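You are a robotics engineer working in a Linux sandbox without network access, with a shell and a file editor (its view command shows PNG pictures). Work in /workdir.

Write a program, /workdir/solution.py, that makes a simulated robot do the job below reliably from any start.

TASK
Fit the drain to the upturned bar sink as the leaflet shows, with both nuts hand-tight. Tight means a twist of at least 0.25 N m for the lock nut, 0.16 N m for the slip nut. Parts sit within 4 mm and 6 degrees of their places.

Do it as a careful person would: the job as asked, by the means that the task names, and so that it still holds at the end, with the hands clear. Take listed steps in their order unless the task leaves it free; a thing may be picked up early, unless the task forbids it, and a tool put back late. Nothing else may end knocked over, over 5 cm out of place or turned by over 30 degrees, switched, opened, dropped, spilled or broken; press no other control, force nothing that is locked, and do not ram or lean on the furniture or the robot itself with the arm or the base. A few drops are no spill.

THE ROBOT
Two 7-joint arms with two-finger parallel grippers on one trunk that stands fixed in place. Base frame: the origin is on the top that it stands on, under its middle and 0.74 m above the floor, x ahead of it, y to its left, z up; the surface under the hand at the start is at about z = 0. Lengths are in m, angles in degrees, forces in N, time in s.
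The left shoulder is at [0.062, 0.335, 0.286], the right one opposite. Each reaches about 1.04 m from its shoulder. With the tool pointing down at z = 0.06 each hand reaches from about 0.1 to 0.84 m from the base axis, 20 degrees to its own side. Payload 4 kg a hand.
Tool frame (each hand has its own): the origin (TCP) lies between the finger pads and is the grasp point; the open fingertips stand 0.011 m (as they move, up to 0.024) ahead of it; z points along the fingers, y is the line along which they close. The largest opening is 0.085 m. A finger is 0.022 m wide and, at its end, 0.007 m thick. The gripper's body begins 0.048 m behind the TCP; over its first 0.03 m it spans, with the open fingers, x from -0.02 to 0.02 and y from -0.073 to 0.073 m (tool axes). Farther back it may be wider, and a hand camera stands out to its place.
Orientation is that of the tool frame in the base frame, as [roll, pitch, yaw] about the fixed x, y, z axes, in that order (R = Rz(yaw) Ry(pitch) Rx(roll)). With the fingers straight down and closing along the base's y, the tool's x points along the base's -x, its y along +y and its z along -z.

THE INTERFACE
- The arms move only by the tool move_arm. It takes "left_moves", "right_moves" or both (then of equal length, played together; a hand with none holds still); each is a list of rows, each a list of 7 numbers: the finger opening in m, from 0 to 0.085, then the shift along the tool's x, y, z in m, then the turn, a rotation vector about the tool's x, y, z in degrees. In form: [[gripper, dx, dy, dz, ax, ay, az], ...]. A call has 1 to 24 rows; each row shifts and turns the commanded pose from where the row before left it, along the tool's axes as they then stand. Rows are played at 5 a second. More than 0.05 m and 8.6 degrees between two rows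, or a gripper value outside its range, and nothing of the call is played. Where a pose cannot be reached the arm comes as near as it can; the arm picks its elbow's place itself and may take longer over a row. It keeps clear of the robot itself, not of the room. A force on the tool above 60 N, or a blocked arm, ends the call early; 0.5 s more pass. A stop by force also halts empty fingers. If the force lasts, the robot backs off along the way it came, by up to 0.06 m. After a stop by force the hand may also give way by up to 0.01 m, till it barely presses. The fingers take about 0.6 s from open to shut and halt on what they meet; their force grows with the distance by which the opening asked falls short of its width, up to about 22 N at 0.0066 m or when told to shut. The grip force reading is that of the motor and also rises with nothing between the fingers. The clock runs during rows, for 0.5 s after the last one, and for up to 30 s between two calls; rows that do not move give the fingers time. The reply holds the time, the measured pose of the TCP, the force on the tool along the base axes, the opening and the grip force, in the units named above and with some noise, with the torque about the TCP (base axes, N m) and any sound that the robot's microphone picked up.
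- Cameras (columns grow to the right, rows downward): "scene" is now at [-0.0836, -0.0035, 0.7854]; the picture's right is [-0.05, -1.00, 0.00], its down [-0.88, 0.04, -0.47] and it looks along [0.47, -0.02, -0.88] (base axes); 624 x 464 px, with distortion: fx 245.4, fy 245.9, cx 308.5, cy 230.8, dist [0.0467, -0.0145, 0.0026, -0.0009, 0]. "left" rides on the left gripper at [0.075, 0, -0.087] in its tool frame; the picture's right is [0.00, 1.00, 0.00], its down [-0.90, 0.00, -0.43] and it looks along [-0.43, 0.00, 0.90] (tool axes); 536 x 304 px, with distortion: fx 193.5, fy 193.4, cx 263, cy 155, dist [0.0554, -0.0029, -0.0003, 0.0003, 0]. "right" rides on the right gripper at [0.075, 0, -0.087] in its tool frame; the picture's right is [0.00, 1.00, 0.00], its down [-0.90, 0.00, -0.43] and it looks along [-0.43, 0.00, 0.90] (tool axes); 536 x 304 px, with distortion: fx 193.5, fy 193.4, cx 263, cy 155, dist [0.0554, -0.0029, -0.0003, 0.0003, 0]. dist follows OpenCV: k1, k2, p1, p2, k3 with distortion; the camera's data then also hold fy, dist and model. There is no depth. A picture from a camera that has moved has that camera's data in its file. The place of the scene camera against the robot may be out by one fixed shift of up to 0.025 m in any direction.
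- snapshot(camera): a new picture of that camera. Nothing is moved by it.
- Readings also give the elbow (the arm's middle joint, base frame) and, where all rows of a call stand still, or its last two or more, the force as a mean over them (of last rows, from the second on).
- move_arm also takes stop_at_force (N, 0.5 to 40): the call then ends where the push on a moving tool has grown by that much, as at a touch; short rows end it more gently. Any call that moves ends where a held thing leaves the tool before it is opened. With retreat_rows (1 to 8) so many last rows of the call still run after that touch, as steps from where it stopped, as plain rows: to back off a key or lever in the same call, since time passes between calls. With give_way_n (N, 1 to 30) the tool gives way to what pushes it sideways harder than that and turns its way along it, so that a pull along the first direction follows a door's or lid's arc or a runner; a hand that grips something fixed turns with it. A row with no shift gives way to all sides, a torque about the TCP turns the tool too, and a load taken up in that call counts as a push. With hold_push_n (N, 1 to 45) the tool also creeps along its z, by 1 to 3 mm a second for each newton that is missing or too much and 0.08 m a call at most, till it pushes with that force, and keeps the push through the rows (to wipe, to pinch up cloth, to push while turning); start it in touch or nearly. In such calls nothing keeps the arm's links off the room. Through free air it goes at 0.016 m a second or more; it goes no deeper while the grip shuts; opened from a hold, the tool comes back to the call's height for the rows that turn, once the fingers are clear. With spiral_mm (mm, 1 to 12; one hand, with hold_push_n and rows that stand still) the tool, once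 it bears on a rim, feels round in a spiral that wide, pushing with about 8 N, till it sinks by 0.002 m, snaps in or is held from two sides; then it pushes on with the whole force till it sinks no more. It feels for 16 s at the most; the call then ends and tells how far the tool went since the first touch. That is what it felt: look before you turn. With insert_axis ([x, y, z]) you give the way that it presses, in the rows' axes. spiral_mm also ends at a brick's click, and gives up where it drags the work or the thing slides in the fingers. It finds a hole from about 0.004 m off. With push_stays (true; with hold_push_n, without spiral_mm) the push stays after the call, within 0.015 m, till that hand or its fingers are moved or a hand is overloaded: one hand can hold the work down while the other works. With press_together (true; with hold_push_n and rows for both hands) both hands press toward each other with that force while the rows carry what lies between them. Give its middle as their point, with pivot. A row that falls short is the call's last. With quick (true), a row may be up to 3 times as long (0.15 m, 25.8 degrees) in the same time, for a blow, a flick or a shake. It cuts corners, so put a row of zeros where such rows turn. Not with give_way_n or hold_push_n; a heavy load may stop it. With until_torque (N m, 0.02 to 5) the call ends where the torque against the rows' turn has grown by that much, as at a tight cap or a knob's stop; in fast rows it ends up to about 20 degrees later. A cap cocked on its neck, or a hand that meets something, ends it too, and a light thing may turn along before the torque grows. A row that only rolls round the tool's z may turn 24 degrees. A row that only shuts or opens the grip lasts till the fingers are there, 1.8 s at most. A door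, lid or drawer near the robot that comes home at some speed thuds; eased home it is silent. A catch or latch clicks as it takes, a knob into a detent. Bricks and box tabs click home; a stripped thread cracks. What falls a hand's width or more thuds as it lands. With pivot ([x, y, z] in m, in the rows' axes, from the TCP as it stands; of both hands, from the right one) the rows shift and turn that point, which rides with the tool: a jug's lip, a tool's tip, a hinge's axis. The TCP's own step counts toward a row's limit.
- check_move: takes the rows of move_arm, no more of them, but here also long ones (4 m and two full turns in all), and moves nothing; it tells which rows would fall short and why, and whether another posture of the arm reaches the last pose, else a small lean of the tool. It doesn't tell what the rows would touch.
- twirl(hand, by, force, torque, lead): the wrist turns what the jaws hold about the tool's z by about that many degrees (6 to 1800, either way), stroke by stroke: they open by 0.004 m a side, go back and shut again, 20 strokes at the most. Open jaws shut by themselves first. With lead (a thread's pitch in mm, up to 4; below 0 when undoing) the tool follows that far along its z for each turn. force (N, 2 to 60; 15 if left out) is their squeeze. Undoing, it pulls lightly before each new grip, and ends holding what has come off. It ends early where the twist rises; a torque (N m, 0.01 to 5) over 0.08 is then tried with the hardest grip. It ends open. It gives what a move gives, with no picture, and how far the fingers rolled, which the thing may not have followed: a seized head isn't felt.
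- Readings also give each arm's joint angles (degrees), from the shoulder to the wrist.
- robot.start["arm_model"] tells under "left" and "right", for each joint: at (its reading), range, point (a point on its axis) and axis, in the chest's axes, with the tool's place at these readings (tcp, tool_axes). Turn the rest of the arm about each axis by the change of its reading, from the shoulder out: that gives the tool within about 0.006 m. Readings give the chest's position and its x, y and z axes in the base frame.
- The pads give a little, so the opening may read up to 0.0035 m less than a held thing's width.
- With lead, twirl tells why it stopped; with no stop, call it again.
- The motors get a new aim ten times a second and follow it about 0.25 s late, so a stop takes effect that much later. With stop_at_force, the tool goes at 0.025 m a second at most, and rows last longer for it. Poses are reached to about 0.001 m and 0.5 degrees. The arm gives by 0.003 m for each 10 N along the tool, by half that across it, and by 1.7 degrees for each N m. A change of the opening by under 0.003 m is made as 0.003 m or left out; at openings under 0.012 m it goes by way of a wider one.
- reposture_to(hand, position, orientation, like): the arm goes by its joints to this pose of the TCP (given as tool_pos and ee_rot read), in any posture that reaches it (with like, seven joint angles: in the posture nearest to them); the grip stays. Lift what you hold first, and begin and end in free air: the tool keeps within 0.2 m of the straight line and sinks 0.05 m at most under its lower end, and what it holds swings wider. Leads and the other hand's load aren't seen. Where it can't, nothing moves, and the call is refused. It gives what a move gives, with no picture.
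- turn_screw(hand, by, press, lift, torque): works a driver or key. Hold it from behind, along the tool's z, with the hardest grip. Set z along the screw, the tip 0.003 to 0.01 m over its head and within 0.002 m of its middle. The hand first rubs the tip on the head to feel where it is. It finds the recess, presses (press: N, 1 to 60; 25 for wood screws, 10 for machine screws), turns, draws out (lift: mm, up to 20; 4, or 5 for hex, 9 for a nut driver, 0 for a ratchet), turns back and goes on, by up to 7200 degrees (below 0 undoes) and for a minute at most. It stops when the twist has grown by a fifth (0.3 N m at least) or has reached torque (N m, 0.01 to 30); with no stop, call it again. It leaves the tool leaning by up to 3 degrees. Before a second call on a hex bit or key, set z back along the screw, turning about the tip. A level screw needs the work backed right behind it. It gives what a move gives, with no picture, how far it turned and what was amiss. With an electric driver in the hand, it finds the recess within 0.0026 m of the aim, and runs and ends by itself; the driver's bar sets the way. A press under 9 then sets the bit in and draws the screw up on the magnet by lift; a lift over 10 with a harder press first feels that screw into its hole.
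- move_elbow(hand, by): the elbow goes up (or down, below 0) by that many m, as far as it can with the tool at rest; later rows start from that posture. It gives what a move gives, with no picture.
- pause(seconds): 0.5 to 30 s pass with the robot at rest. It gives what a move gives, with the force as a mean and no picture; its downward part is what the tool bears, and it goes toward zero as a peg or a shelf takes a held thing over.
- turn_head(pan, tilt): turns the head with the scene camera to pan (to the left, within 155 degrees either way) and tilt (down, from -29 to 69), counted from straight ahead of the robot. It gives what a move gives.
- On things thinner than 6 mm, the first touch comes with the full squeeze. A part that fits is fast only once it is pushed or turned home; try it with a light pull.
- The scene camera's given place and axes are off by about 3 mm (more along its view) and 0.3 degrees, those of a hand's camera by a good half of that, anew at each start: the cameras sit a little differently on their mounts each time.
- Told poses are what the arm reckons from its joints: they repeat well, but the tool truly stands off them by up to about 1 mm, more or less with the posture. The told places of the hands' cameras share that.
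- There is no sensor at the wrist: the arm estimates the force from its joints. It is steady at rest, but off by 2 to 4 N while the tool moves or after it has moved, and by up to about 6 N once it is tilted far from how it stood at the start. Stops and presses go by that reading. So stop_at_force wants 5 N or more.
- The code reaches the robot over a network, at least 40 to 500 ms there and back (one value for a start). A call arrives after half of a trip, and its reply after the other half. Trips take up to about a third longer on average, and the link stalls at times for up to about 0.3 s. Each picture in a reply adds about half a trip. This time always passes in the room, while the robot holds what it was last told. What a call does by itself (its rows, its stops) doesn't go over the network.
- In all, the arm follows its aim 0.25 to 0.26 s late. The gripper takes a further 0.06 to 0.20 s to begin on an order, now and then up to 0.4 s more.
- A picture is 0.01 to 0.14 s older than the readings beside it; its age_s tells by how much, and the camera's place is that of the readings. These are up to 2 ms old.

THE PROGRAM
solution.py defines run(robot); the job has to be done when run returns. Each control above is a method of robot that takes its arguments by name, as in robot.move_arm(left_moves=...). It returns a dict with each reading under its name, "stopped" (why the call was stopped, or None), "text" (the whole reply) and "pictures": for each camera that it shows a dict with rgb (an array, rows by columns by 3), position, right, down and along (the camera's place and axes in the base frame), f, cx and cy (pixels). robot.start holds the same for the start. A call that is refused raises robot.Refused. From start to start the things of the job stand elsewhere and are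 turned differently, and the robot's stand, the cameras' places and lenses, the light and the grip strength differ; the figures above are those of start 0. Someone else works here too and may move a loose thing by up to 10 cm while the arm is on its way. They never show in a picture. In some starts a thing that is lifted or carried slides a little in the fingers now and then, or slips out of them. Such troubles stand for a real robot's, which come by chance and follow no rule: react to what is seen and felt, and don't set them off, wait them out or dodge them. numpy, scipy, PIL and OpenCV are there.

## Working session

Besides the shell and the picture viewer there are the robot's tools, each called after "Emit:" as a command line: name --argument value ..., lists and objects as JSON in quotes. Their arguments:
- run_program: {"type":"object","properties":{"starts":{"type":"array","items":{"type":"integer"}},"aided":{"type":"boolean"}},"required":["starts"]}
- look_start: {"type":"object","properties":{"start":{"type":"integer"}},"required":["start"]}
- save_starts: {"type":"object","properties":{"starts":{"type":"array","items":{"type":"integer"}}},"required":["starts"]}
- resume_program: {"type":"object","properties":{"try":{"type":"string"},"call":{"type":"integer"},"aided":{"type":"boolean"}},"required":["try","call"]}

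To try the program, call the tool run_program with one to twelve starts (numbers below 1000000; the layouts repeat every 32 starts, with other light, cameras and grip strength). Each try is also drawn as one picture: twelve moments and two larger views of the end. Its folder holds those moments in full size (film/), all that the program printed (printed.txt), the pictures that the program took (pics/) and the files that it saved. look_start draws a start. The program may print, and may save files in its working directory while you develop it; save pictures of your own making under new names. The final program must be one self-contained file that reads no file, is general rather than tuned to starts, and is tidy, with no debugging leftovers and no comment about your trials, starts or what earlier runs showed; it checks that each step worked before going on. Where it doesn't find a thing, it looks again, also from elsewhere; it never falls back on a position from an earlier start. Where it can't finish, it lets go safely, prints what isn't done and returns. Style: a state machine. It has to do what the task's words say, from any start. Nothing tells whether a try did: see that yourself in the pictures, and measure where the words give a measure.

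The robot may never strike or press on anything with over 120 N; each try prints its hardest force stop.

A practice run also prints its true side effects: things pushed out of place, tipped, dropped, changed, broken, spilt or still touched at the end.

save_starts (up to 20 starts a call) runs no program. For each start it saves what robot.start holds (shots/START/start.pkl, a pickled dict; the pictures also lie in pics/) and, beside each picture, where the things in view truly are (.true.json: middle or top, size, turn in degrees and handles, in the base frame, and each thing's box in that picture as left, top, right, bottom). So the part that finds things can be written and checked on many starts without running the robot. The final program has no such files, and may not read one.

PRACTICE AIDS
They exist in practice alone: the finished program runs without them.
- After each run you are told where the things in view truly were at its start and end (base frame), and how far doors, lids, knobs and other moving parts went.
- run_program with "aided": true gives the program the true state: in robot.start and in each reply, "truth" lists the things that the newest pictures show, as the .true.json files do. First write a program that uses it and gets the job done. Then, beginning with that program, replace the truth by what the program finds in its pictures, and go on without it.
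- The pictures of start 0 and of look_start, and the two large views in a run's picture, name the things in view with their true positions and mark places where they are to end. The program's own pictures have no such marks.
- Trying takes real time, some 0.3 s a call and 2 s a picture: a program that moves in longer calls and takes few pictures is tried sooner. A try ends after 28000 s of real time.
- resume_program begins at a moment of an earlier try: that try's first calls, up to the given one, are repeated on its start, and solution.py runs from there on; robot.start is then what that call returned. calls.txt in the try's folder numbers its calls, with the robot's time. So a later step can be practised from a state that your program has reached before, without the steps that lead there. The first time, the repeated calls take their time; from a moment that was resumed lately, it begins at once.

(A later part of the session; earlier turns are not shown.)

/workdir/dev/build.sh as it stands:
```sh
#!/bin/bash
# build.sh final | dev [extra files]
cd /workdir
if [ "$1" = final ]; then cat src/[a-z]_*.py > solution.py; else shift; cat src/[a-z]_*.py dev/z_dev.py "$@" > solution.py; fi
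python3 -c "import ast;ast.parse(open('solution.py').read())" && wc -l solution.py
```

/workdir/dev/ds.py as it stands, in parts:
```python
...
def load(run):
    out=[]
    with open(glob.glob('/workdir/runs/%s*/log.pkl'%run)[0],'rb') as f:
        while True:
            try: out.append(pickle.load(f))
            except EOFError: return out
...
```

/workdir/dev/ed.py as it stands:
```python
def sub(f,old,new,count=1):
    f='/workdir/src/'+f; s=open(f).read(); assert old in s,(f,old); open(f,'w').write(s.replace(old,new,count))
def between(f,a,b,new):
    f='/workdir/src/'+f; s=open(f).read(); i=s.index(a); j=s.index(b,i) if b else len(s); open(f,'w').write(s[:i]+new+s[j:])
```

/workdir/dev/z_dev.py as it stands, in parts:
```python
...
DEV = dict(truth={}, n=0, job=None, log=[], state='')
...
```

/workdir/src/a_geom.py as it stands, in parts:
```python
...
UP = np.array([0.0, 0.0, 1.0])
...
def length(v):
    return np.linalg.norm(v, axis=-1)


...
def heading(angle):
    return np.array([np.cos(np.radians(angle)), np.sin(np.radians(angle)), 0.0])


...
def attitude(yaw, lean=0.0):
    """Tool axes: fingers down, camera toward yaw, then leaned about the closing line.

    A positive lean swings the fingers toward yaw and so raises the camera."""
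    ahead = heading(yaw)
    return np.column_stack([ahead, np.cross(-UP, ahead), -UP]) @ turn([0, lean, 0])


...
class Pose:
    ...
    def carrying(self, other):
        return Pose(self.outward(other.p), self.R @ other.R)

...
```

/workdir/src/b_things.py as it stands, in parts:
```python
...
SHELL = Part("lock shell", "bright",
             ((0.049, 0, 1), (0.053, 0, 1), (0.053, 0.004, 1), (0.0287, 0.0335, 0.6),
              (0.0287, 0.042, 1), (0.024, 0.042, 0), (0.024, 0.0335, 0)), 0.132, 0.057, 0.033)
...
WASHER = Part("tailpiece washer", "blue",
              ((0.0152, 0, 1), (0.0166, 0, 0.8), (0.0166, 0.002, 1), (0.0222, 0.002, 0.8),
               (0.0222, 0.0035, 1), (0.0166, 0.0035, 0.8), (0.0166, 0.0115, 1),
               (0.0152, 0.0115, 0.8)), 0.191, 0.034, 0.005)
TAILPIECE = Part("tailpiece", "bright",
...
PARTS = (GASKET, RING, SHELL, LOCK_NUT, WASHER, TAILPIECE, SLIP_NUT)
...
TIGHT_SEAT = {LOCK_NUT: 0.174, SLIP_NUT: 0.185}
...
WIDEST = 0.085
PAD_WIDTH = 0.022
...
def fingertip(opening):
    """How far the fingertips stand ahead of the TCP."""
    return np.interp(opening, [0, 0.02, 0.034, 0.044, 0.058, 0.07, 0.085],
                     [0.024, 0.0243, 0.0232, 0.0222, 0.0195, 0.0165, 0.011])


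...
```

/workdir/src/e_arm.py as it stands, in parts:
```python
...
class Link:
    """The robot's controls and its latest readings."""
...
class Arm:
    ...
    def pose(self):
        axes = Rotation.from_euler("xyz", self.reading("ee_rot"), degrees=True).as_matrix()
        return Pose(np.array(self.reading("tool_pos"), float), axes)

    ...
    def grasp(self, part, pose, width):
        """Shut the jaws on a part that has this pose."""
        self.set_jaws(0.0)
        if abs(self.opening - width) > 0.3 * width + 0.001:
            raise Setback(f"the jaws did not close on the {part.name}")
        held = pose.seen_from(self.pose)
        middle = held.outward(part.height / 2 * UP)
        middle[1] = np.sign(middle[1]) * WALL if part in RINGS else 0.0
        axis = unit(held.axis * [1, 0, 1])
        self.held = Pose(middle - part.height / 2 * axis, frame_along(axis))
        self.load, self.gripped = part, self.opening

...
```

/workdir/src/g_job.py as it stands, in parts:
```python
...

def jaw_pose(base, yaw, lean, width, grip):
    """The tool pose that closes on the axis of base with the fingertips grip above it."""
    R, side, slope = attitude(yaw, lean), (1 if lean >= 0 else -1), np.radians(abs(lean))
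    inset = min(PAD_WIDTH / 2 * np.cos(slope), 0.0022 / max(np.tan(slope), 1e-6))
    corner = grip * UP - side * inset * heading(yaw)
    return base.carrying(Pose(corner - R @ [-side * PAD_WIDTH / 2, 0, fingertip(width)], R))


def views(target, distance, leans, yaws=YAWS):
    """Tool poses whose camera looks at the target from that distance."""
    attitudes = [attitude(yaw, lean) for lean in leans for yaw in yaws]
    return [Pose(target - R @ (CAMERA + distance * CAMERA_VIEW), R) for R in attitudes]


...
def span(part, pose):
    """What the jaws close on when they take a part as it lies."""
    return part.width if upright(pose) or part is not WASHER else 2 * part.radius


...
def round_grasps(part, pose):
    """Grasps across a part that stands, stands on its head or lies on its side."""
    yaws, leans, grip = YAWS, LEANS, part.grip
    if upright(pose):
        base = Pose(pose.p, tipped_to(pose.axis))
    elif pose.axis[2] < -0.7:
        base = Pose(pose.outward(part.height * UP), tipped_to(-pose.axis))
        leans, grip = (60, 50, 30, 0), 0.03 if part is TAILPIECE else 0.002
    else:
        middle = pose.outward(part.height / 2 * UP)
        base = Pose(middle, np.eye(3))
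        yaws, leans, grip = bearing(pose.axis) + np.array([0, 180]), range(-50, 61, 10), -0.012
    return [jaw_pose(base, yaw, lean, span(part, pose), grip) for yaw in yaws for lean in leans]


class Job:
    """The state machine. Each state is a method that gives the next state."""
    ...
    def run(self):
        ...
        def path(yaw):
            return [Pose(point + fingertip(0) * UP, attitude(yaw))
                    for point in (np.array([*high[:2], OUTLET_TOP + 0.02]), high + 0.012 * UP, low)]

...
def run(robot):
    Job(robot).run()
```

Emit:
run_program --starts '[2]' --aided true

```text
start 2: the program ran to its end; ended at 562 s after 446 calls; force stops 0; side effects: none; picture: runs/025_start2/film.png
truly, at the start (base frame, m): rubber gasket middle [0.258, 0.357, 0.02], turned -86.0 degrees; friction ring middle [0.268, 0.221, 0.019], turned -86.0 degrees; lock shell middle [0.049, -0.149, 0.021], turned 179.0 degrees; tailpiece washer middle [0.466, -0.374, 0.006], turned -70.0 degrees; flanged tailpiece middle [0.278, -0.488, 0.038], turned 59.0 degrees; lock nut middle [0.446, -0.503, 0.005], turned 171.0 degrees; slip nut middle [0.281, -0.26, 0.008], turned 101.0 degrees; bar sink middle [0.36, -0.03, 0.097], turned -90.0 degrees; sink clip carton middle [0.68, -0.51, 0.04], turned -97.0 degrees
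truly, at the end (base frame, m): rubber gasket middle [0.258, 0.357, 0.02], turned -86.0 degrees; friction ring middle [0.268, 0.221, 0.019], turned -86.0 degrees; lock shell middle [0.049, -0.149, 0.021], turned 179.0 degrees; tailpiece washer middle [0.523, -0.29, 0.006], turned -150.0 degrees; flanged tailpiece middle [0.278, -0.488, 0.038], turned 59.0 degrees; lock nut middle [0.446, -0.503, 0.005], turned 171.0 degrees; slip nut middle [0.281, -0.26, 0.008], turned 101.0 degrees; sink clip carton middle [0.68, -0.51, 0.04], turned -97.0 degrees; bar sink middle [0.36, -0.03, 0.097], turned -90.0 degrees; seal rest middle [0.263, 0.289, 0.009], turned -86.0 degrees; drain leaflet middle [0.583, 0.368, 0.133], turned -86.0 degrees
 best_match tailpiece washer e1 0.98 at [511.0, -291.9, 0.0] tilt 0 err [-0.0, 2.1, -0.2] (true tilt 0)
     >> 349 move_arm ['stopped in row 1 (right hand): the held thing left the tool; the commanded pose is now the measured one']
RES 0 0.0085 ramp opening 0.0 0.0 16.0 moved [11.0, 0.9, -19.7] 0
    357 right travel [ 0.511 -0.292  0.072] yaw -75 lean 0 q [12, 37, 11, 104, -10, 41, -70]
    358 best_match tailpiece washer e1 0.98 at [522.1, -289.3, 0.0] tilt 0 err [0.1, 1.7, -0.2] (true tilt 0)
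RES 0 0.0085 soft opening 0.0321 0.0316 0.7 moved [-1.1, -1.7, -19.7] 0
    369 right travel [ 0.522 -0.289  0.072] yaw -75 lean 0 q [12, 38, 11, 102, -11, 42, -70]
    370 best_match tailpiece washer e1 0.98 at [522.3, -289.2, 0.0] tilt 0 err [0.3, 1.8, -0.2] (true tilt 0)
RES 0 0.0085 soft opening 0.0316 0.0312 0.6 moved [-0.3, -1.8, -19.7] 0
    380 right travel [ 0.526 -0.303  0.071] yaw -75 lean -16 q [-6, 42, 2, 96, -21, 51, -54]
    381 best_match tailpiece washer e1 0.96 at [522.4, -289.1, 0.0] tilt 0 err [0.4, 1.9, -0.2] (true tilt 0)
RES -16 0.007 shut opening 0.0332 0.0332 19.7 moved [-0.4, -0.9, 0.3] 0
    391 right travel [ 0.526 -0.303  0.071] yaw -75 lean -16 q [-6, 42, 1, 96, -20, 51, -54]
    392 best_match tailpiece washer e1 0.95 at [522.6, -288.7, -0.0] tilt 0 err [0.6, 2.3, -0.3] (true tilt 0)
RES -16 0.007 shut opening 0.0332 0.0332 19.9 moved [0.4, -1.3, 0.3] 0
    403 right travel [ 0.526 -0.303  0.071] yaw -75 lean -16 q [-6, 41, 1, 96, -20, 50, -54]
    404 best_match tailpiece washer e1 0.97 at [523.0, -288.7, 0.0] tilt 0 err [0.0, 1.3, -0.2] (true tilt 0)
RES -16 0.007 ramp opening 0.0332 0.0332 18.7 moved [-0.0, -1.3, 0.3] 0
    415 right travel [ 0.527 -0.303  0.071] yaw -75 lean -16 q [-6, 42, 2, 96, -21, 50, -54]
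    416 best_match tailpiece washer e1 0.96 at [523.2, -289.0, -0.0] tilt 0 err [0.2, 1.0, -0.3] (true tilt 0)
RES -16 0.007 ramp opening 0.0332 0.0332 18.7 moved [-0.2, -2.0, 0.3] 0
    427 right travel [ 0.527 -0.303  0.071] yaw -75 lean -16 q [-6, 41, 0, 96, -20, 50, -55]
    428 best_match tailpiece washer e1 0.96 at [523.4, -289.0, -0.0] tilt 0 err [0.4, 2.0, -0.3] (true tilt 0)
RES -16 0.007 soft opening 0.0332 0.0332 2.9 moved [-0.4, -1.0, -0.7] 0
    438 right travel [ 0.527 -0.303  0.071] yaw -75 lean -16 q [-6, 42, 1, 96, -20, 50, -55]
    439 best_match tailpiece washer e1 0.97 at [523.4, -288.8, 0.0] tilt 0 err [0.4, 2.2, -0.2] (true tilt 0)
RES -16 0.007 soft opening 0.0332 0.0332 3.4 moved [-0.4, -1.2, 0.3] 0
```

```bash
cd /workdir; grep -E "RES|>> [0-9]|Error" runs/025*/printed.txt | grep -v "stops so far" | cut -c1-170
```

```text
RES -24 0.006 shut opening 0.0336 0.0336 19.7 moved [0.3, -0.6, -0.7] 2
RES -24 0.006 shut opening 0.0336 0.0336 19.7 moved [0.5, -0.7, 0.3] 1
RES -24 0.006 ramp opening 0.0336 0.0336 18.3 moved [0.4, -0.2, 0.3] 1
RES -24 0.006 ramp opening 0.0336 0.0336 18.2 moved [0.1, -1.6, -0.7] 0
     >> 88 move_arm ['stopped in row 2 (right hand): the held thing left the tool; the commanded pose is now the measured one']
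RES -24 0.006 soft the right arm was stopped: stopped in row 2 (right hand): the held thing left the tool; the commanded pose is now the measured one
RES -24 0.006 soft opening 0.0336 0.0336 3.3 moved [1.0, 0.5, 0.3] 0
RES -24 0.007 shut opening 0.0 0.0 15.7 moved [-5.5, 7.1, -19.7] 0
RES -24 0.007 shut opening 0.0 0.0 13.9 moved [-0.1, -0.2, -19.7] 0
RES -24 0.007 ramp opening 0.0 0.0 15.4 moved [1.2, -5.2, -19.7] 0
     >> 146 move_arm ['stopped in row 1 (right hand): the held thing left the tool; the commanded pose is now the measured one']
RES -24 0.007 ramp the right arm was stopped: stopped in row 1 (right hand): the held thing left the tool; the commanded pose is now the measured one
     >> 156 move_arm ['stopped in row 1 (right hand): the held thing left the tool; the commanded pose is now the measured one']
RES -24 0.007 soft the right arm was stopped: stopped in row 1 (right hand): the held thing left the tool; the commanded pose is now the measured one
     >> 166 move_arm ['stopped in row 2 (right hand): the held thing left the tool; the commanded pose is now the measured one']
RES -24 0.007 soft the right arm was stopped: stopped in row 2 (right hand): the held thing left the tool; the commanded pose is now the measured one
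RES -24 0.008 shut opening 0.0 0.0 12.4 moved [11.5, 3.8, -19.7] 0
RES -24 0.008 shut opening 0.002 0.002 14.2 moved [15.0, 1.6, 1.3] 4
RES -24 0.008 ramp opening 0.0332 0.0332 18.6 moved [0.3, -2.4, 0.3] 0
RES -24 0.008 ramp opening 0.0332 0.0332 18.7 moved [-0.6, -0.9, 0.3] 0
RES -24 0.008 soft opening 0.0332 0.0332 3.9 moved [0.1, -1.5, 0.3] 0
RES -24 0.008 soft opening 0.0332 0.0332 3.9 moved [0.1, -1.8, 0.3] 0
RES 0 0.007 shut opening 0.0332 0.0332 19.9 moved [0.1, -1.5, 0.3] 0
RES 0 0.007 shut opening 0.0332 0.0332 19.8 moved [-0.5, -1.5, 0.3] 0
RES 0 0.007 ramp opening 0.0332 0.0332 18.5 moved [0.3, -1.8, 0.3] 0
RES 0 0.007 ramp opening 0.0332 0.0332 18.6 moved [0.7, -2.4, 0.3] 0
RES 0 0.007 soft opening 0.0332 0.0332 3.6 moved [-0.5, -2.2, 0.3] 0
RES 0 0.007 soft opening 0.0332 0.0332 3.3 moved [0.3, -1.1, 0.3] 0
     >> 315 move_arm ['stopped in row 1 (right hand): the held thing left the tool; the commanded pose is now the measured one']
RES 0 0.0085 shut the right arm was stopped: stopped in row 1 (right hand): the held thing left the tool; the commanded pose is now the measured one
RES 0 0.0085 shut opening 0.0064 0.0064 19.3 moved [13.1, 3.2, 1.3] 0
     >> 338 move_arm ['stopped in row 1 (right hand): the held thing left the tool; the commanded pose is now the measured one']
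     >> 339 move_arm ['stopped in row 1 (right hand): the held thing left the tool; the commanded pose is now the measured one']
RES 0 0.0085 ramp the right arm was stopped: stopped in row 1 (right hand): the held thing left the tool; the commanded pose is now the measured one
     >> 349 move_arm ['stopped in row 1 (right hand): the held thing left the tool; the commanded pose is now the measured one']
RES 0 0.0085 ramp opening 0.0 0.0 16.0 moved [11.0, 0.9, -19.7] 0
RES 0 0.0085 soft opening 0.0321 0.0316 0.7 moved [-1.1, -1.7, -19.7] 0
RES 0 0.0085 soft opening 0.0316 0.0312 0.6 moved [-0.3, -1.8, -19.7] 0
RES -16 0.007 shut opening 0.0332 0.0332 19.7 moved [-0.4, -0.9, 0.3] 0
RES -16 0.007 shut opening 0.0332 0.0332 19.9 moved [0.4, -1.3, 0.3] 0
RES -16 0.007 ramp opening 0.0332 0.0332 18.7 moved [-0.0, -1.3, 0.3] 0
RES -16 0.007 ramp opening 0.0332 0.0332 18.7 moved [-0.2, -2.0, 0.3] 0
RES -16 0.007 soft opening 0.0332 0.0332 2.9 moved [-0.4, -1.0, -0.7] 0
RES -16 0.007 soft opening 0.0332 0.0332 3.4 moved [-0.4, -1.2, 0.3] 0
```

```bash
cd /workdir; grep -l "left the tool" runs/0[01]*/printed.txt runs/02[0-3]*/printed.txt | while read f; do echo $f; grep -B3 "left the tool" $f | cut -c1-130 | head -12; done | head -70
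python3 - <<'E'
import sys; sys.path.insert(0,'dev')
from ed import *
f='g_job.py'
between(f,'def jaw_pose','def views','''def jaw_pose(base, yaw, lean, width, grip, rise=0.0022):
    """The tool pose that closes on the axis of base with the fingertips grip above it.

    Leaning fingertips cross the axis no more than rise above their low corner."""
    R, side, slope = attitude(yaw, lean), (1 if lean >= 0 else -1), np.radians(abs(lean))
    inset = min(PAD_WIDTH / 2 * np.cos(slope), rise / max(np.tan(slope), 1e-6))
    corner = grip * UP - side * inset * heading(yaw)
    return base.carrying(Pose(corner - R @ [-side * PAD_WIDTH / 2, 0, fingertip(width)], R))


''')
sub(f,"    return [jaw_pose(base, yaw, lean, span(part, pose), grip) for yaw in yaws for lean in leans]",
"""    rise = 0.0008 if part is WASHER else 0.0022       # its spigot is short
    return [jaw_pose(base, yaw, lean, span(part, pose), grip, rise) for yaw in yaws for lean in leans]""")
sub('b_things.py',"0.191, 0.034, 0.005)","0.191, 0.034, 0.0053)")
sub('e_arm.py',"if abs(self.opening - width) > 0.3 * width + 0.001:","if not width - 0.004 < self.opening < width + 0.0025:")
E
cat > dev/drops.py <<'E'
import random
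_c2 = Link.call
def dropcall(self, control, **a):
    job = DEV['job']; arm = job.arm if job else None
    key = arm and arm.name + '_moves'
    if control == 'move_arm' and arm.load and DEV['state'] == 'place' and DROPS.get(arm.load.name, 0) > 0 and key in a and 'stop_at_force' not in a:
        rows = a[key]
        if RNG.random() < len(rows) / 22 or length((arm.pose.p - job.room.sink.p)[:2]) < 0.07:
            k = RNG.randrange(len(rows)); DROPS[arm.load.name] -= 1
            rows = [list(r) for r in rows[:k + 2]]
            for r in rows[k:]: r[0] = min(arm.opening + 0.008, WIDEST)
            _c2(self, control, **{key: rows})
            print('   ## DROP', arm.load.name, 'from', np.round(arm.pose.p, 3)); arm.aim = arm.pose
            return _c2(self, control, **{key: [[0.0] * 7]})
    return _c2(self, control, **a)
Link.call = dropcall
def skip_to(job, part):
    for p in PARTS[:PARTS.index(part)]:
        job.room.fitted[p] = TIGHT_SEAT.get(p, p.seat); job.tight.add(p); job.room.loose.pop(p, None)
E
cat > dev/x3.py <<'E'
RNG = random.Random()
DROPS = {'rubber gasket': 3, 'friction ring': 3}
def dev_main(job):
    global PARTS
    RNG.seed(int(1e4 * job.link.readings['left_tool_pos'][0]))
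    Job.tighten_lock_nut = Job.finish
    _n = Job.next_step
    Job.next_step = lambda s: s.finish if s.part is SHELL else _n(s)
    job.run()
E
dev/build.sh dev dev/drops.py dev/x3.py
```

```text
runs/007_start0/printed.txt
   truth lock shell [0.301, -0.322, 0.021] -14.0 0 [0.0, 0.042]
go [ 0.301 -0.322  0.3  ] r [0.2996, -0.3209, 0.3002] [-180.0, -0.1, -179.9] F [-0.8, -1.1, -1.2] M [0.27, -0.26, -0.23] o 0.057 2
   truth lock shell [0.299, -0.321, 0.268] -14.0 0 [0.247, 0.289]
   >> move_arm ['stopped in row 8 (right hand): the held thing left the tool; the commanded pose is now the measured one']
go [ 0.36 -0.03  0.3 ] r [0.3609, -0.0305, 0.2996] [-179.7, -0.1, -179.9] F [-1.2, 0.3, 0.0] M [-0.01, -0.36, 0.01] o 0.0024 2.7 t
runs/008_start13/printed.txt
   truth lock shell [0.297, -0.276, 0.021] -75.0 0 [0.0, 0.042]
go [ 0.2983 -0.2759  0.0824] r [0.2984, -0.276, 0.083] [-179.9, 1.6, 13.9] F [-0.3, 1.1, -2.2] M [-0.2, -0.06, -0.09] o 0.0581 21.
   truth lock shell [0.297, -0.276, 0.052] -75.0 0 [0.031, 0.073]
   >> move_arm ['heard: thud', 'stopped in row 6 (right hand): the held thing left the tool; the commanded pose is now the measure
go [ 0.2983 -0.2759  0.3224] r [0.2985, -0.2753, 0.3208] [179.8, 1.5, 13.8] F [-0.8, 0.0, 1.4] M [-0.05, -0.16, 0.01] o 0.0 16.4 t
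runs/009_start13/printed.txt
   truth lock shell [0.297, -0.276, 0.121] -75.0 0 [0.1, 0.142]
go [ 0.2967 -0.2758  0.2004] r [0.2969, -0.2758, 0.2006] [179.6, 2.1, 13.8] F [-0.4, 0.6, -1.1] M [-0.08, -0.17, -0.03] o 0.0581 2
   truth lock shell [0.297, -0.276, 0.171] -75.0 0 [0.15, 0.192]
   >> move_arm ['stopped in row 5 (right hand): the held thing left the tool; the commanded pose is now the measured one']
go [ 0.2967 -0.2758  0.2504] r [0.2965, -0.2756, 0.2419] [-179.9, 2.0, 13.9] F [-0.2, 0.4, -0.5] M [0.01, -0.05, -0.02] o 0.0 16.2
runs/010_start13/printed.txt
   truth lock nut [0.448, -0.414, 0.005] 114.0 0 [0.0, 0.009]
go [ 0.4488 -0.4137  0.0521] r [0.4489, -0.4134, 0.0519] [179.9, -0.2, -11.4] F [-0.1, 0.7, -0.9] M [-0.04, -0.05, -0.02] o 0.0573
   truth lock nut [0.448, -0.413, 0.034] 114.0 0 [0.03, 0.039]
   >> move_arm ['heard: thud', 'stopped in row 7 (right hand): the held thing left the tool; the commanded pose is now the measure
go [ 0.4488 -0.4137  0.2921] r [0.4482, -0.4139, 0.2921] [-180.0, -0.2, -11.4] F [-0.2, 0.1, 0.6] M [0.06, -0.06, -0.06] o 0.0374 
--
   q [25.9, 18.0, 52.5, 94.4, -14.8, 74.6, 16.5] [0.1851, -0.278, 0.6841]
go [ 0.3612 -0.0301  0.261 ] r [0.3594, -0.0306, 0.2603] [-179.9, -0.2, -12.7] F [0.0, 0.5, -0.5] M [-0.07, -0.11, 0.07] o 0.0573 
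   q [73.1, 20.1, 38.9, 94.7, -13.2, 69.6, -44.0] [0.11, -0.1899, 0.68]
   >> move_arm ['stopped in row 4 (right hand): the held thing left the tool; the commanded pose is now the measured one']
go [ 0.3612 -0.0301  0.221 ] r [0.3617, -0.0318, 0.221] [-179.9, -0.3, -12.7] F [-0.4, -0.2, 2.1] M [0.1, -0.09, -0.03] o 0.0296 2
runs/011_start13/printed.txt
   truth lock nut [0.448, -0.413, 0.033] 113.0 0 [0.029, 0.038]
   >> move_arm ['heard: thud', 'stopped in row 11 (right hand): the held thing left the tool; the commanded pose is now the measur
   >> move_arm ['heard: thud', 'stopped in row 10 (right hand): the held thing left the tool; the commanded pose is now the measur
runs/011_start5/printed.txt
   truth lock nut [0.354, -0.626, 0.035] -29.0 0 [0.03, 0.04]
   >> move_arm ['heard: thud', 'stopped in row 8 (right hand): the held thing left the tool; the commanded pose is now the measure
runs/022_start7/printed.txt
    281 left travel [ 0.297 -0.233  0.255] yaw 30 lean -32 q [57, 47, 13, 54, -40, 89, -73]
    held [1.0, 0.4, 0.4] 0
    282 locate_sink True [291.6, -236.3] yaw 134.6 err [0.6, -1.3]
     >> 284 move_arm ['stopped in row 1 (left hand): the held thing left the tool; the commanded pose is now the measured one']
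runs/023_start1/printed.txt
    260 again 0.93 at [199.1, -455.0, 0.0] tilt 0 err [0.1, 1.0, -0.2] (true tilt 0)
     >> 261 move_arm ['stops so far: 1, the hardest at 60 N']
    261 right grasp opening 0.0328 force 37.0 held [4.4, 0.0, 32.5] slant -16
     >> 262 move_arm ['stops so far: 1, the hardest at 60 N', 'stopped in row 2 (right hand): the held thing left the tool; the co
runs/023_start8/printed.txt
    132 again 0.84 at [314.4, -554.6, -0.0] tilt 0 err [0.4, 0.4, -0.0] (true tilt 0)
    133 right grasp opening 0.0580 force 36.6 held [5.0, 0.0, 54.2] slant -8
== place [lock shell] call 134 t=219
     >> 136 move_arm ['stopped in row 1 (right hand): the held thing left the tool; the commanded pose is now the measured one']
1913 solution.py
```

Emit:
run_program --starts '[2,4]' --aided true

```text
start 2: the program ran to its end; ended at 364 s after 229 calls; force stops 0; side effects: none; picture: runs/026_start2/film.png
truly, at the start (base frame, m): rubber gasket middle [0.258, 0.357, 0.02], turned -86.0 degrees; friction ring middle [0.268, 0.221, 0.019], turned -86.0 degrees; lock shell middle [0.049, -0.149, 0.021], turned 179.0 degrees; tailpiece washer middle [0.466, -0.374, 0.006], turned -70.0 degrees; flanged tailpiece middle [0.278, -0.488, 0.038], turned 59.0 degrees; lock nut middle [0.446, -0.503, 0.005], turned 171.0 degrees; slip nut middle [0.281, -0.26, 0.008], turned 101.0 degrees; bar sink middle [0.36, -0.03, 0.097], turned -90.0 degrees; sink clip carton middle [0.68, -0.51, 0.04], turned -97.0 degrees
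truly, at the end (base frame, m): rubber gasket middle [0.361, -0.03, 0.129], turned -113.0 degrees; friction ring middle [0.36, -0.031, 0.131], turned -81.0 degrees; lock shell middle [0.049, -0.149, 0.021], turned 179.0 degrees; tailpiece washer middle [0.466, -0.374, 0.006], turned -70.0 degrees; flanged tailpiece middle [0.278, -0.488, 0.038], turned 59.0 degrees; lock nut middle [0.446, -0.503, 0.005], turned 171.0 degrees; slip nut middle [0.281, -0.26, 0.008], turned 101.0 degrees; drain leaflet middle [0.583, 0.368, 0.133], turned -86.0 degrees
 1.2, 0.5]
    175 again 0.95 at [337.7, 163.5, 11.3] tilt 10 err [-0.1, 1.4, -0.2] (true tilt 9)
    176 right grasp opening 0.0116 force 19.7 held [0.3, -48.5, 21.4] slant 0
== place [rubber gasket] call 178 t=288
    182 right travel [ 0.402 -0.005  0.239] yaw 120 lean 0 q [45, 25, 2, 86, -1, 68, 78]
    183 fit_held SLIDE [-0.6, 1.6, -2.6] 3.5  at [360.8, -28.7, 221.5] tilt 4 err [0.9, 0.3, -0.0] (true tilt 3)
    183 locate_sink True [360.4, -29.1] yaw 89.9 err [0.4, 0.9]
    186 right feel_toward False left [0.1, -0.8, 0.5] F [0.5, 0.6, 0.9] foot 0.1648
== check [rubber gasket] call 188 t=303
    191 right travel [0.339 0.008 0.232] yaw 120 lean -12 q [61, 25, 4, 90, 10, 71, 60]
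    192 locate_sink True [360.3, -29.3] yaw 90.0 err [0.3, 0.7]
    192 fit_seated rubber gasket [0.0, 0.0, 0.0] tilt 0 true [0.361, -0.03, 0.129] [0.127, 0.13] tilt 0 yaw -113.0
== find [friction ring] call 192 t=306
    195 right travel [0.233 0.271 0.175] yaw 120 lean 0 q [74, 49, 1, 54, -1, 76, 47]
    196 best_match friction ring e3 0.98 at [257.5, 229.0, 18.0] tilt 0 err [-0.5, 1.0, -0.0] (true tilt 0)
== fetch [friction ring] call 196 t=310
== pick [friction ring] call 196 t=310
    199 left travel [0.415 0.535 0.38 ] yaw 30 lean 0 q [-22, 13, 10, 78, -2, 89, 2]
    202 right travel [0.21  0.219 0.111] yaw 102 lean -0 q [77, 45, 4, 76, -4, 59, 31]
    203 again 0.98 at [257.7, 228.5, 18.0] tilt 0 err [-0.3, 0.5, -0.0] (true tilt 0)
    205 right feel_toward False left [0.8, -0.1, -0.3] F [1.4, 0.1, 0.1]
    208 again 0.95 at [258.1, 228.6, 18.0] tilt 0 err [0.1, 0.6, -0.0] (true tilt 0)
    209 right grasp opening 0.0116 force 20.1 held [0.1, 48.5, 18.1] slant -0
== place [friction ring] call 211 t=337
   ## DROP friction ring from [ 0.313 -0.041  0.236]
Setback: the friction ring slipped out of the jaws.
== recover [friction ring] call 215 t=344
== check [friction ring] call 217 t=346
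    220 right travel [0.349 0.012 0.235] yaw 105 lean -12 q [61, 28, 8, 85, 6, 75, 50]
    221 locate_sink True [359.9, -29.1] yaw 90.0 err [-0.1, 0.9]
    221 fit_seated friction ring [0.0, 0.0, 0.0] tilt 0 true [0.36, -0.031, 0.131] [0.13, 0.132] tilt 0 yaw -81.0
== finish [lock shell] call 221 t=349
    229 right travel [ 0.277 -0.455  0.38 ] yaw -30 lean 0 q [-26, -9, 3, 101, 0, 88, 0]
Not done: the lock shell is not fitted.
Not done: the lock nut is not fitted.
Not done: the tailpiece washer is not fitted.
Not done: the tailpiece is not fitted.
Not done: the slip nut is not fitted.

start 4: the program ran to its end; ended at 806 s after 426 calls; force stops 1, the hardest at 60 N; side effects: none; picture: runs/026_start4/film.png
truly, at the start (base frame, m): rubber gasket middle [0.346, 0.305, 0.02], turned -106.0 degrees; friction ring middle [0.309, 0.174, 0.019], turned -106.0 degrees; lock shell middle [0.346, -0.557, 0.021], turned 28.0 degrees; tailpiece washer middle [0.368, -0.292, 0.006], turned -168.0 degrees; flanged tailpiece middle [0.569, -0.213, 0.038], turned 141.0 degrees; slip nut middle [0.197, -0.344, 0.008], turned -124.0 degrees; bar sink middle [0.31, -0.08, 0.097], turned -90.0 degrees; drain leaflet middle [0.611, 0.239, 0.133], turned -87.0 degrees
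truly, at the end (base frame, m): rubber gasket middle [0.31, -0.081, 0.129], turned -143.0 degrees; friction ring middle [0.433, 0.113, 0.002], turned -110.0 degrees; lock shell middle [0.346, -0.557, 0.021], turned 28.0 degrees; tailpiece washer middle [0.368, -0.292, 0.006], turned -168.0 degrees; flanged tailpiece middle [0.569, -0.213, 0.038], turned 141.0 degrees; lock nut middle [0.078, -0.445, 0.005], turned -55.0 degrees; slip nut middle [0.197, -0.344, 0.008], turned -124.0 degrees
, -0.7, 9.2] (true tilt 178)
== fetch [friction ring] call 387 t=729
== pick [friction ring] call 387 t=729
    391 right travel [0.408 0.11  0.117] yaw 74 lean -6 q [43, 52, -10, 63, 1, 75, 24]
    392 again 0.79 at [433.1, 94.5, 7.3] tilt 1 err [2.1, 1.5, 5.3] (true tilt 178)
== pick [friction ring] call 392 t=742
    395 right travel [0.392 0.12  0.107] yaw 60 lean -1 q [51, 45, -5, 77, 3, 59, 4]
    396 again 0.95 at [432.5, 93.4, 4.3] tilt 1 err [1.5, 0.4, 2.3] (true tilt 178)
    398 right feel_toward False left [-0.3, -0.2, -0.2] F [0.7, 0.5, 0.7]
    399 again 0.84 at [432.4, 91.0, 1.8] tilt 4 err [1.4, -1.9, -0.2] (true tilt 178)
Setback: the jaws did not close on the friction ring.
== recover [friction ring] call 400 t=757
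== find [friction ring] call 403 t=760
    407 right travel [0.432 0.063 0.179] yaw 90 lean 25 q [25, 30, -15, 98, -19, 39, 67]
    408 best_match friction ring e3 0.96 at [427.0, 95.7, -0.0] tilt 0 err [1.0, -1.3, -2.0] (true tilt 178)
== fetch [friction ring] call 408 t=766
== pick [friction ring] call 408 t=766
    411 right travel [0.445 0.141 0.1  ] yaw 150 lean -4 q [47, 52, -12, 66, 15, 63, 88]
    412 again 0.98 at [428.1, 95.1, 0.0] tilt 0 err [2.1, -1.9, -2.0] (true tilt 178)
    414 right feel_toward False left [0.6, 0.0, -1.6] F [0.0, 0.7, 2.8]
    415 again 0.94 at [427.7, 95.0, 0.0] tilt 0 err [1.7, -2.0, -2.0] (true tilt 178)
     >> 416 move_arm ['stops so far: 1, the hardest at 60 N', 'stopped in row 1 (right hand): the force on the tool passed its limit at 60 N (the readings are from after the']
Setback: the jaws did not close on the friction ring.
== finish [friction ring] call 416 t=787
     >> 417 move_arm ['stops so far: 1, the hardest at 60 N']
     >> 419 move_arm ['stops so far: 1, the hardest at 60 N']
     >> 421 move_arm ['stops so far: 1, the hardest at 60 N']
     >> 422 move_arm ['stops so far: 1, the hardest at 60 N']
     >> 423 reposture_to ['stops so far: 1, the hardest at 60 N']
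     >> 424 move_arm ['stops so far: 1, the hardest at 60 N']
     >> 425 reposture_to ['stops so far: 1, the hardest at 60 N']
     >> 426 move_arm ['stops so far: 1, the hardest at 60 N']
    426 right travel [ 0.265 -0.685  0.38 ] yaw -60 lean 0 q [-57, 13, 4, 78, -1, 89, 2]
Not done: the friction ring is not fitted.
Not done: the lock shell is not fitted.
Not done: the lock nut is not fitted.
Not done: the tailpiece washer is not fitted.
Not done: the tailpiece is not fitted.
Not done: the slip nut is not fitted.
```

```bash
cd /workdir; ls; ls src dev; wc -l src/*.py; cat dev/show.sh; cat dev/build.sh
```

```text
dev
pics
runs
shots
solution.py
src
start0
dev:
bench.py
bheld.py
bseat.py
build.sh
cal.py
calpad.py
drops.py
ds.py
ed.py
fake.py
lay.py
lay.txt
lib0.py
m.png
mont.py
show.sh
showfalse.py
t.py
vis.py
x1.py
x2.py
x3.py
x_truth.py
z_dev.py

src:
a_geom.py
b_things.py
c_vision.py
d_room.py
e_arm.py
f_eyes.py
g_job.py
  129 src/a_geom.py
  183 src/b_things.py
  227 src/c_vision.py
  145 src/d_room.py
  322 src/e_arm.py
  176 src/f_eyes.py
  610 src/g_job.py
 1792 total
#!/bin/bash
# show.sh run [from-line-pattern]
grep -v -E "\['stops so far[^']*'\]" /workdir/runs/$1*/printed.txt | sed -e "s/'stops so far[^']*', //" | awk '/>> check/{c++; if(c>2) next} !/>> check/{c=0} {print}' | cut -c1-${W:-170}
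#!/bin/bash
# build.sh final | dev [extra files]
cd /workdir
if [ "$1" = final ]; then cat src/[a-z]_*.py > solution.py; else shift; cat src/[a-z]_*.py dev/z_dev.py "$@" > solution.py; fi
python3 -c "import ast;ast.parse(open('solution.py').read())" && wc -l solution.py
```

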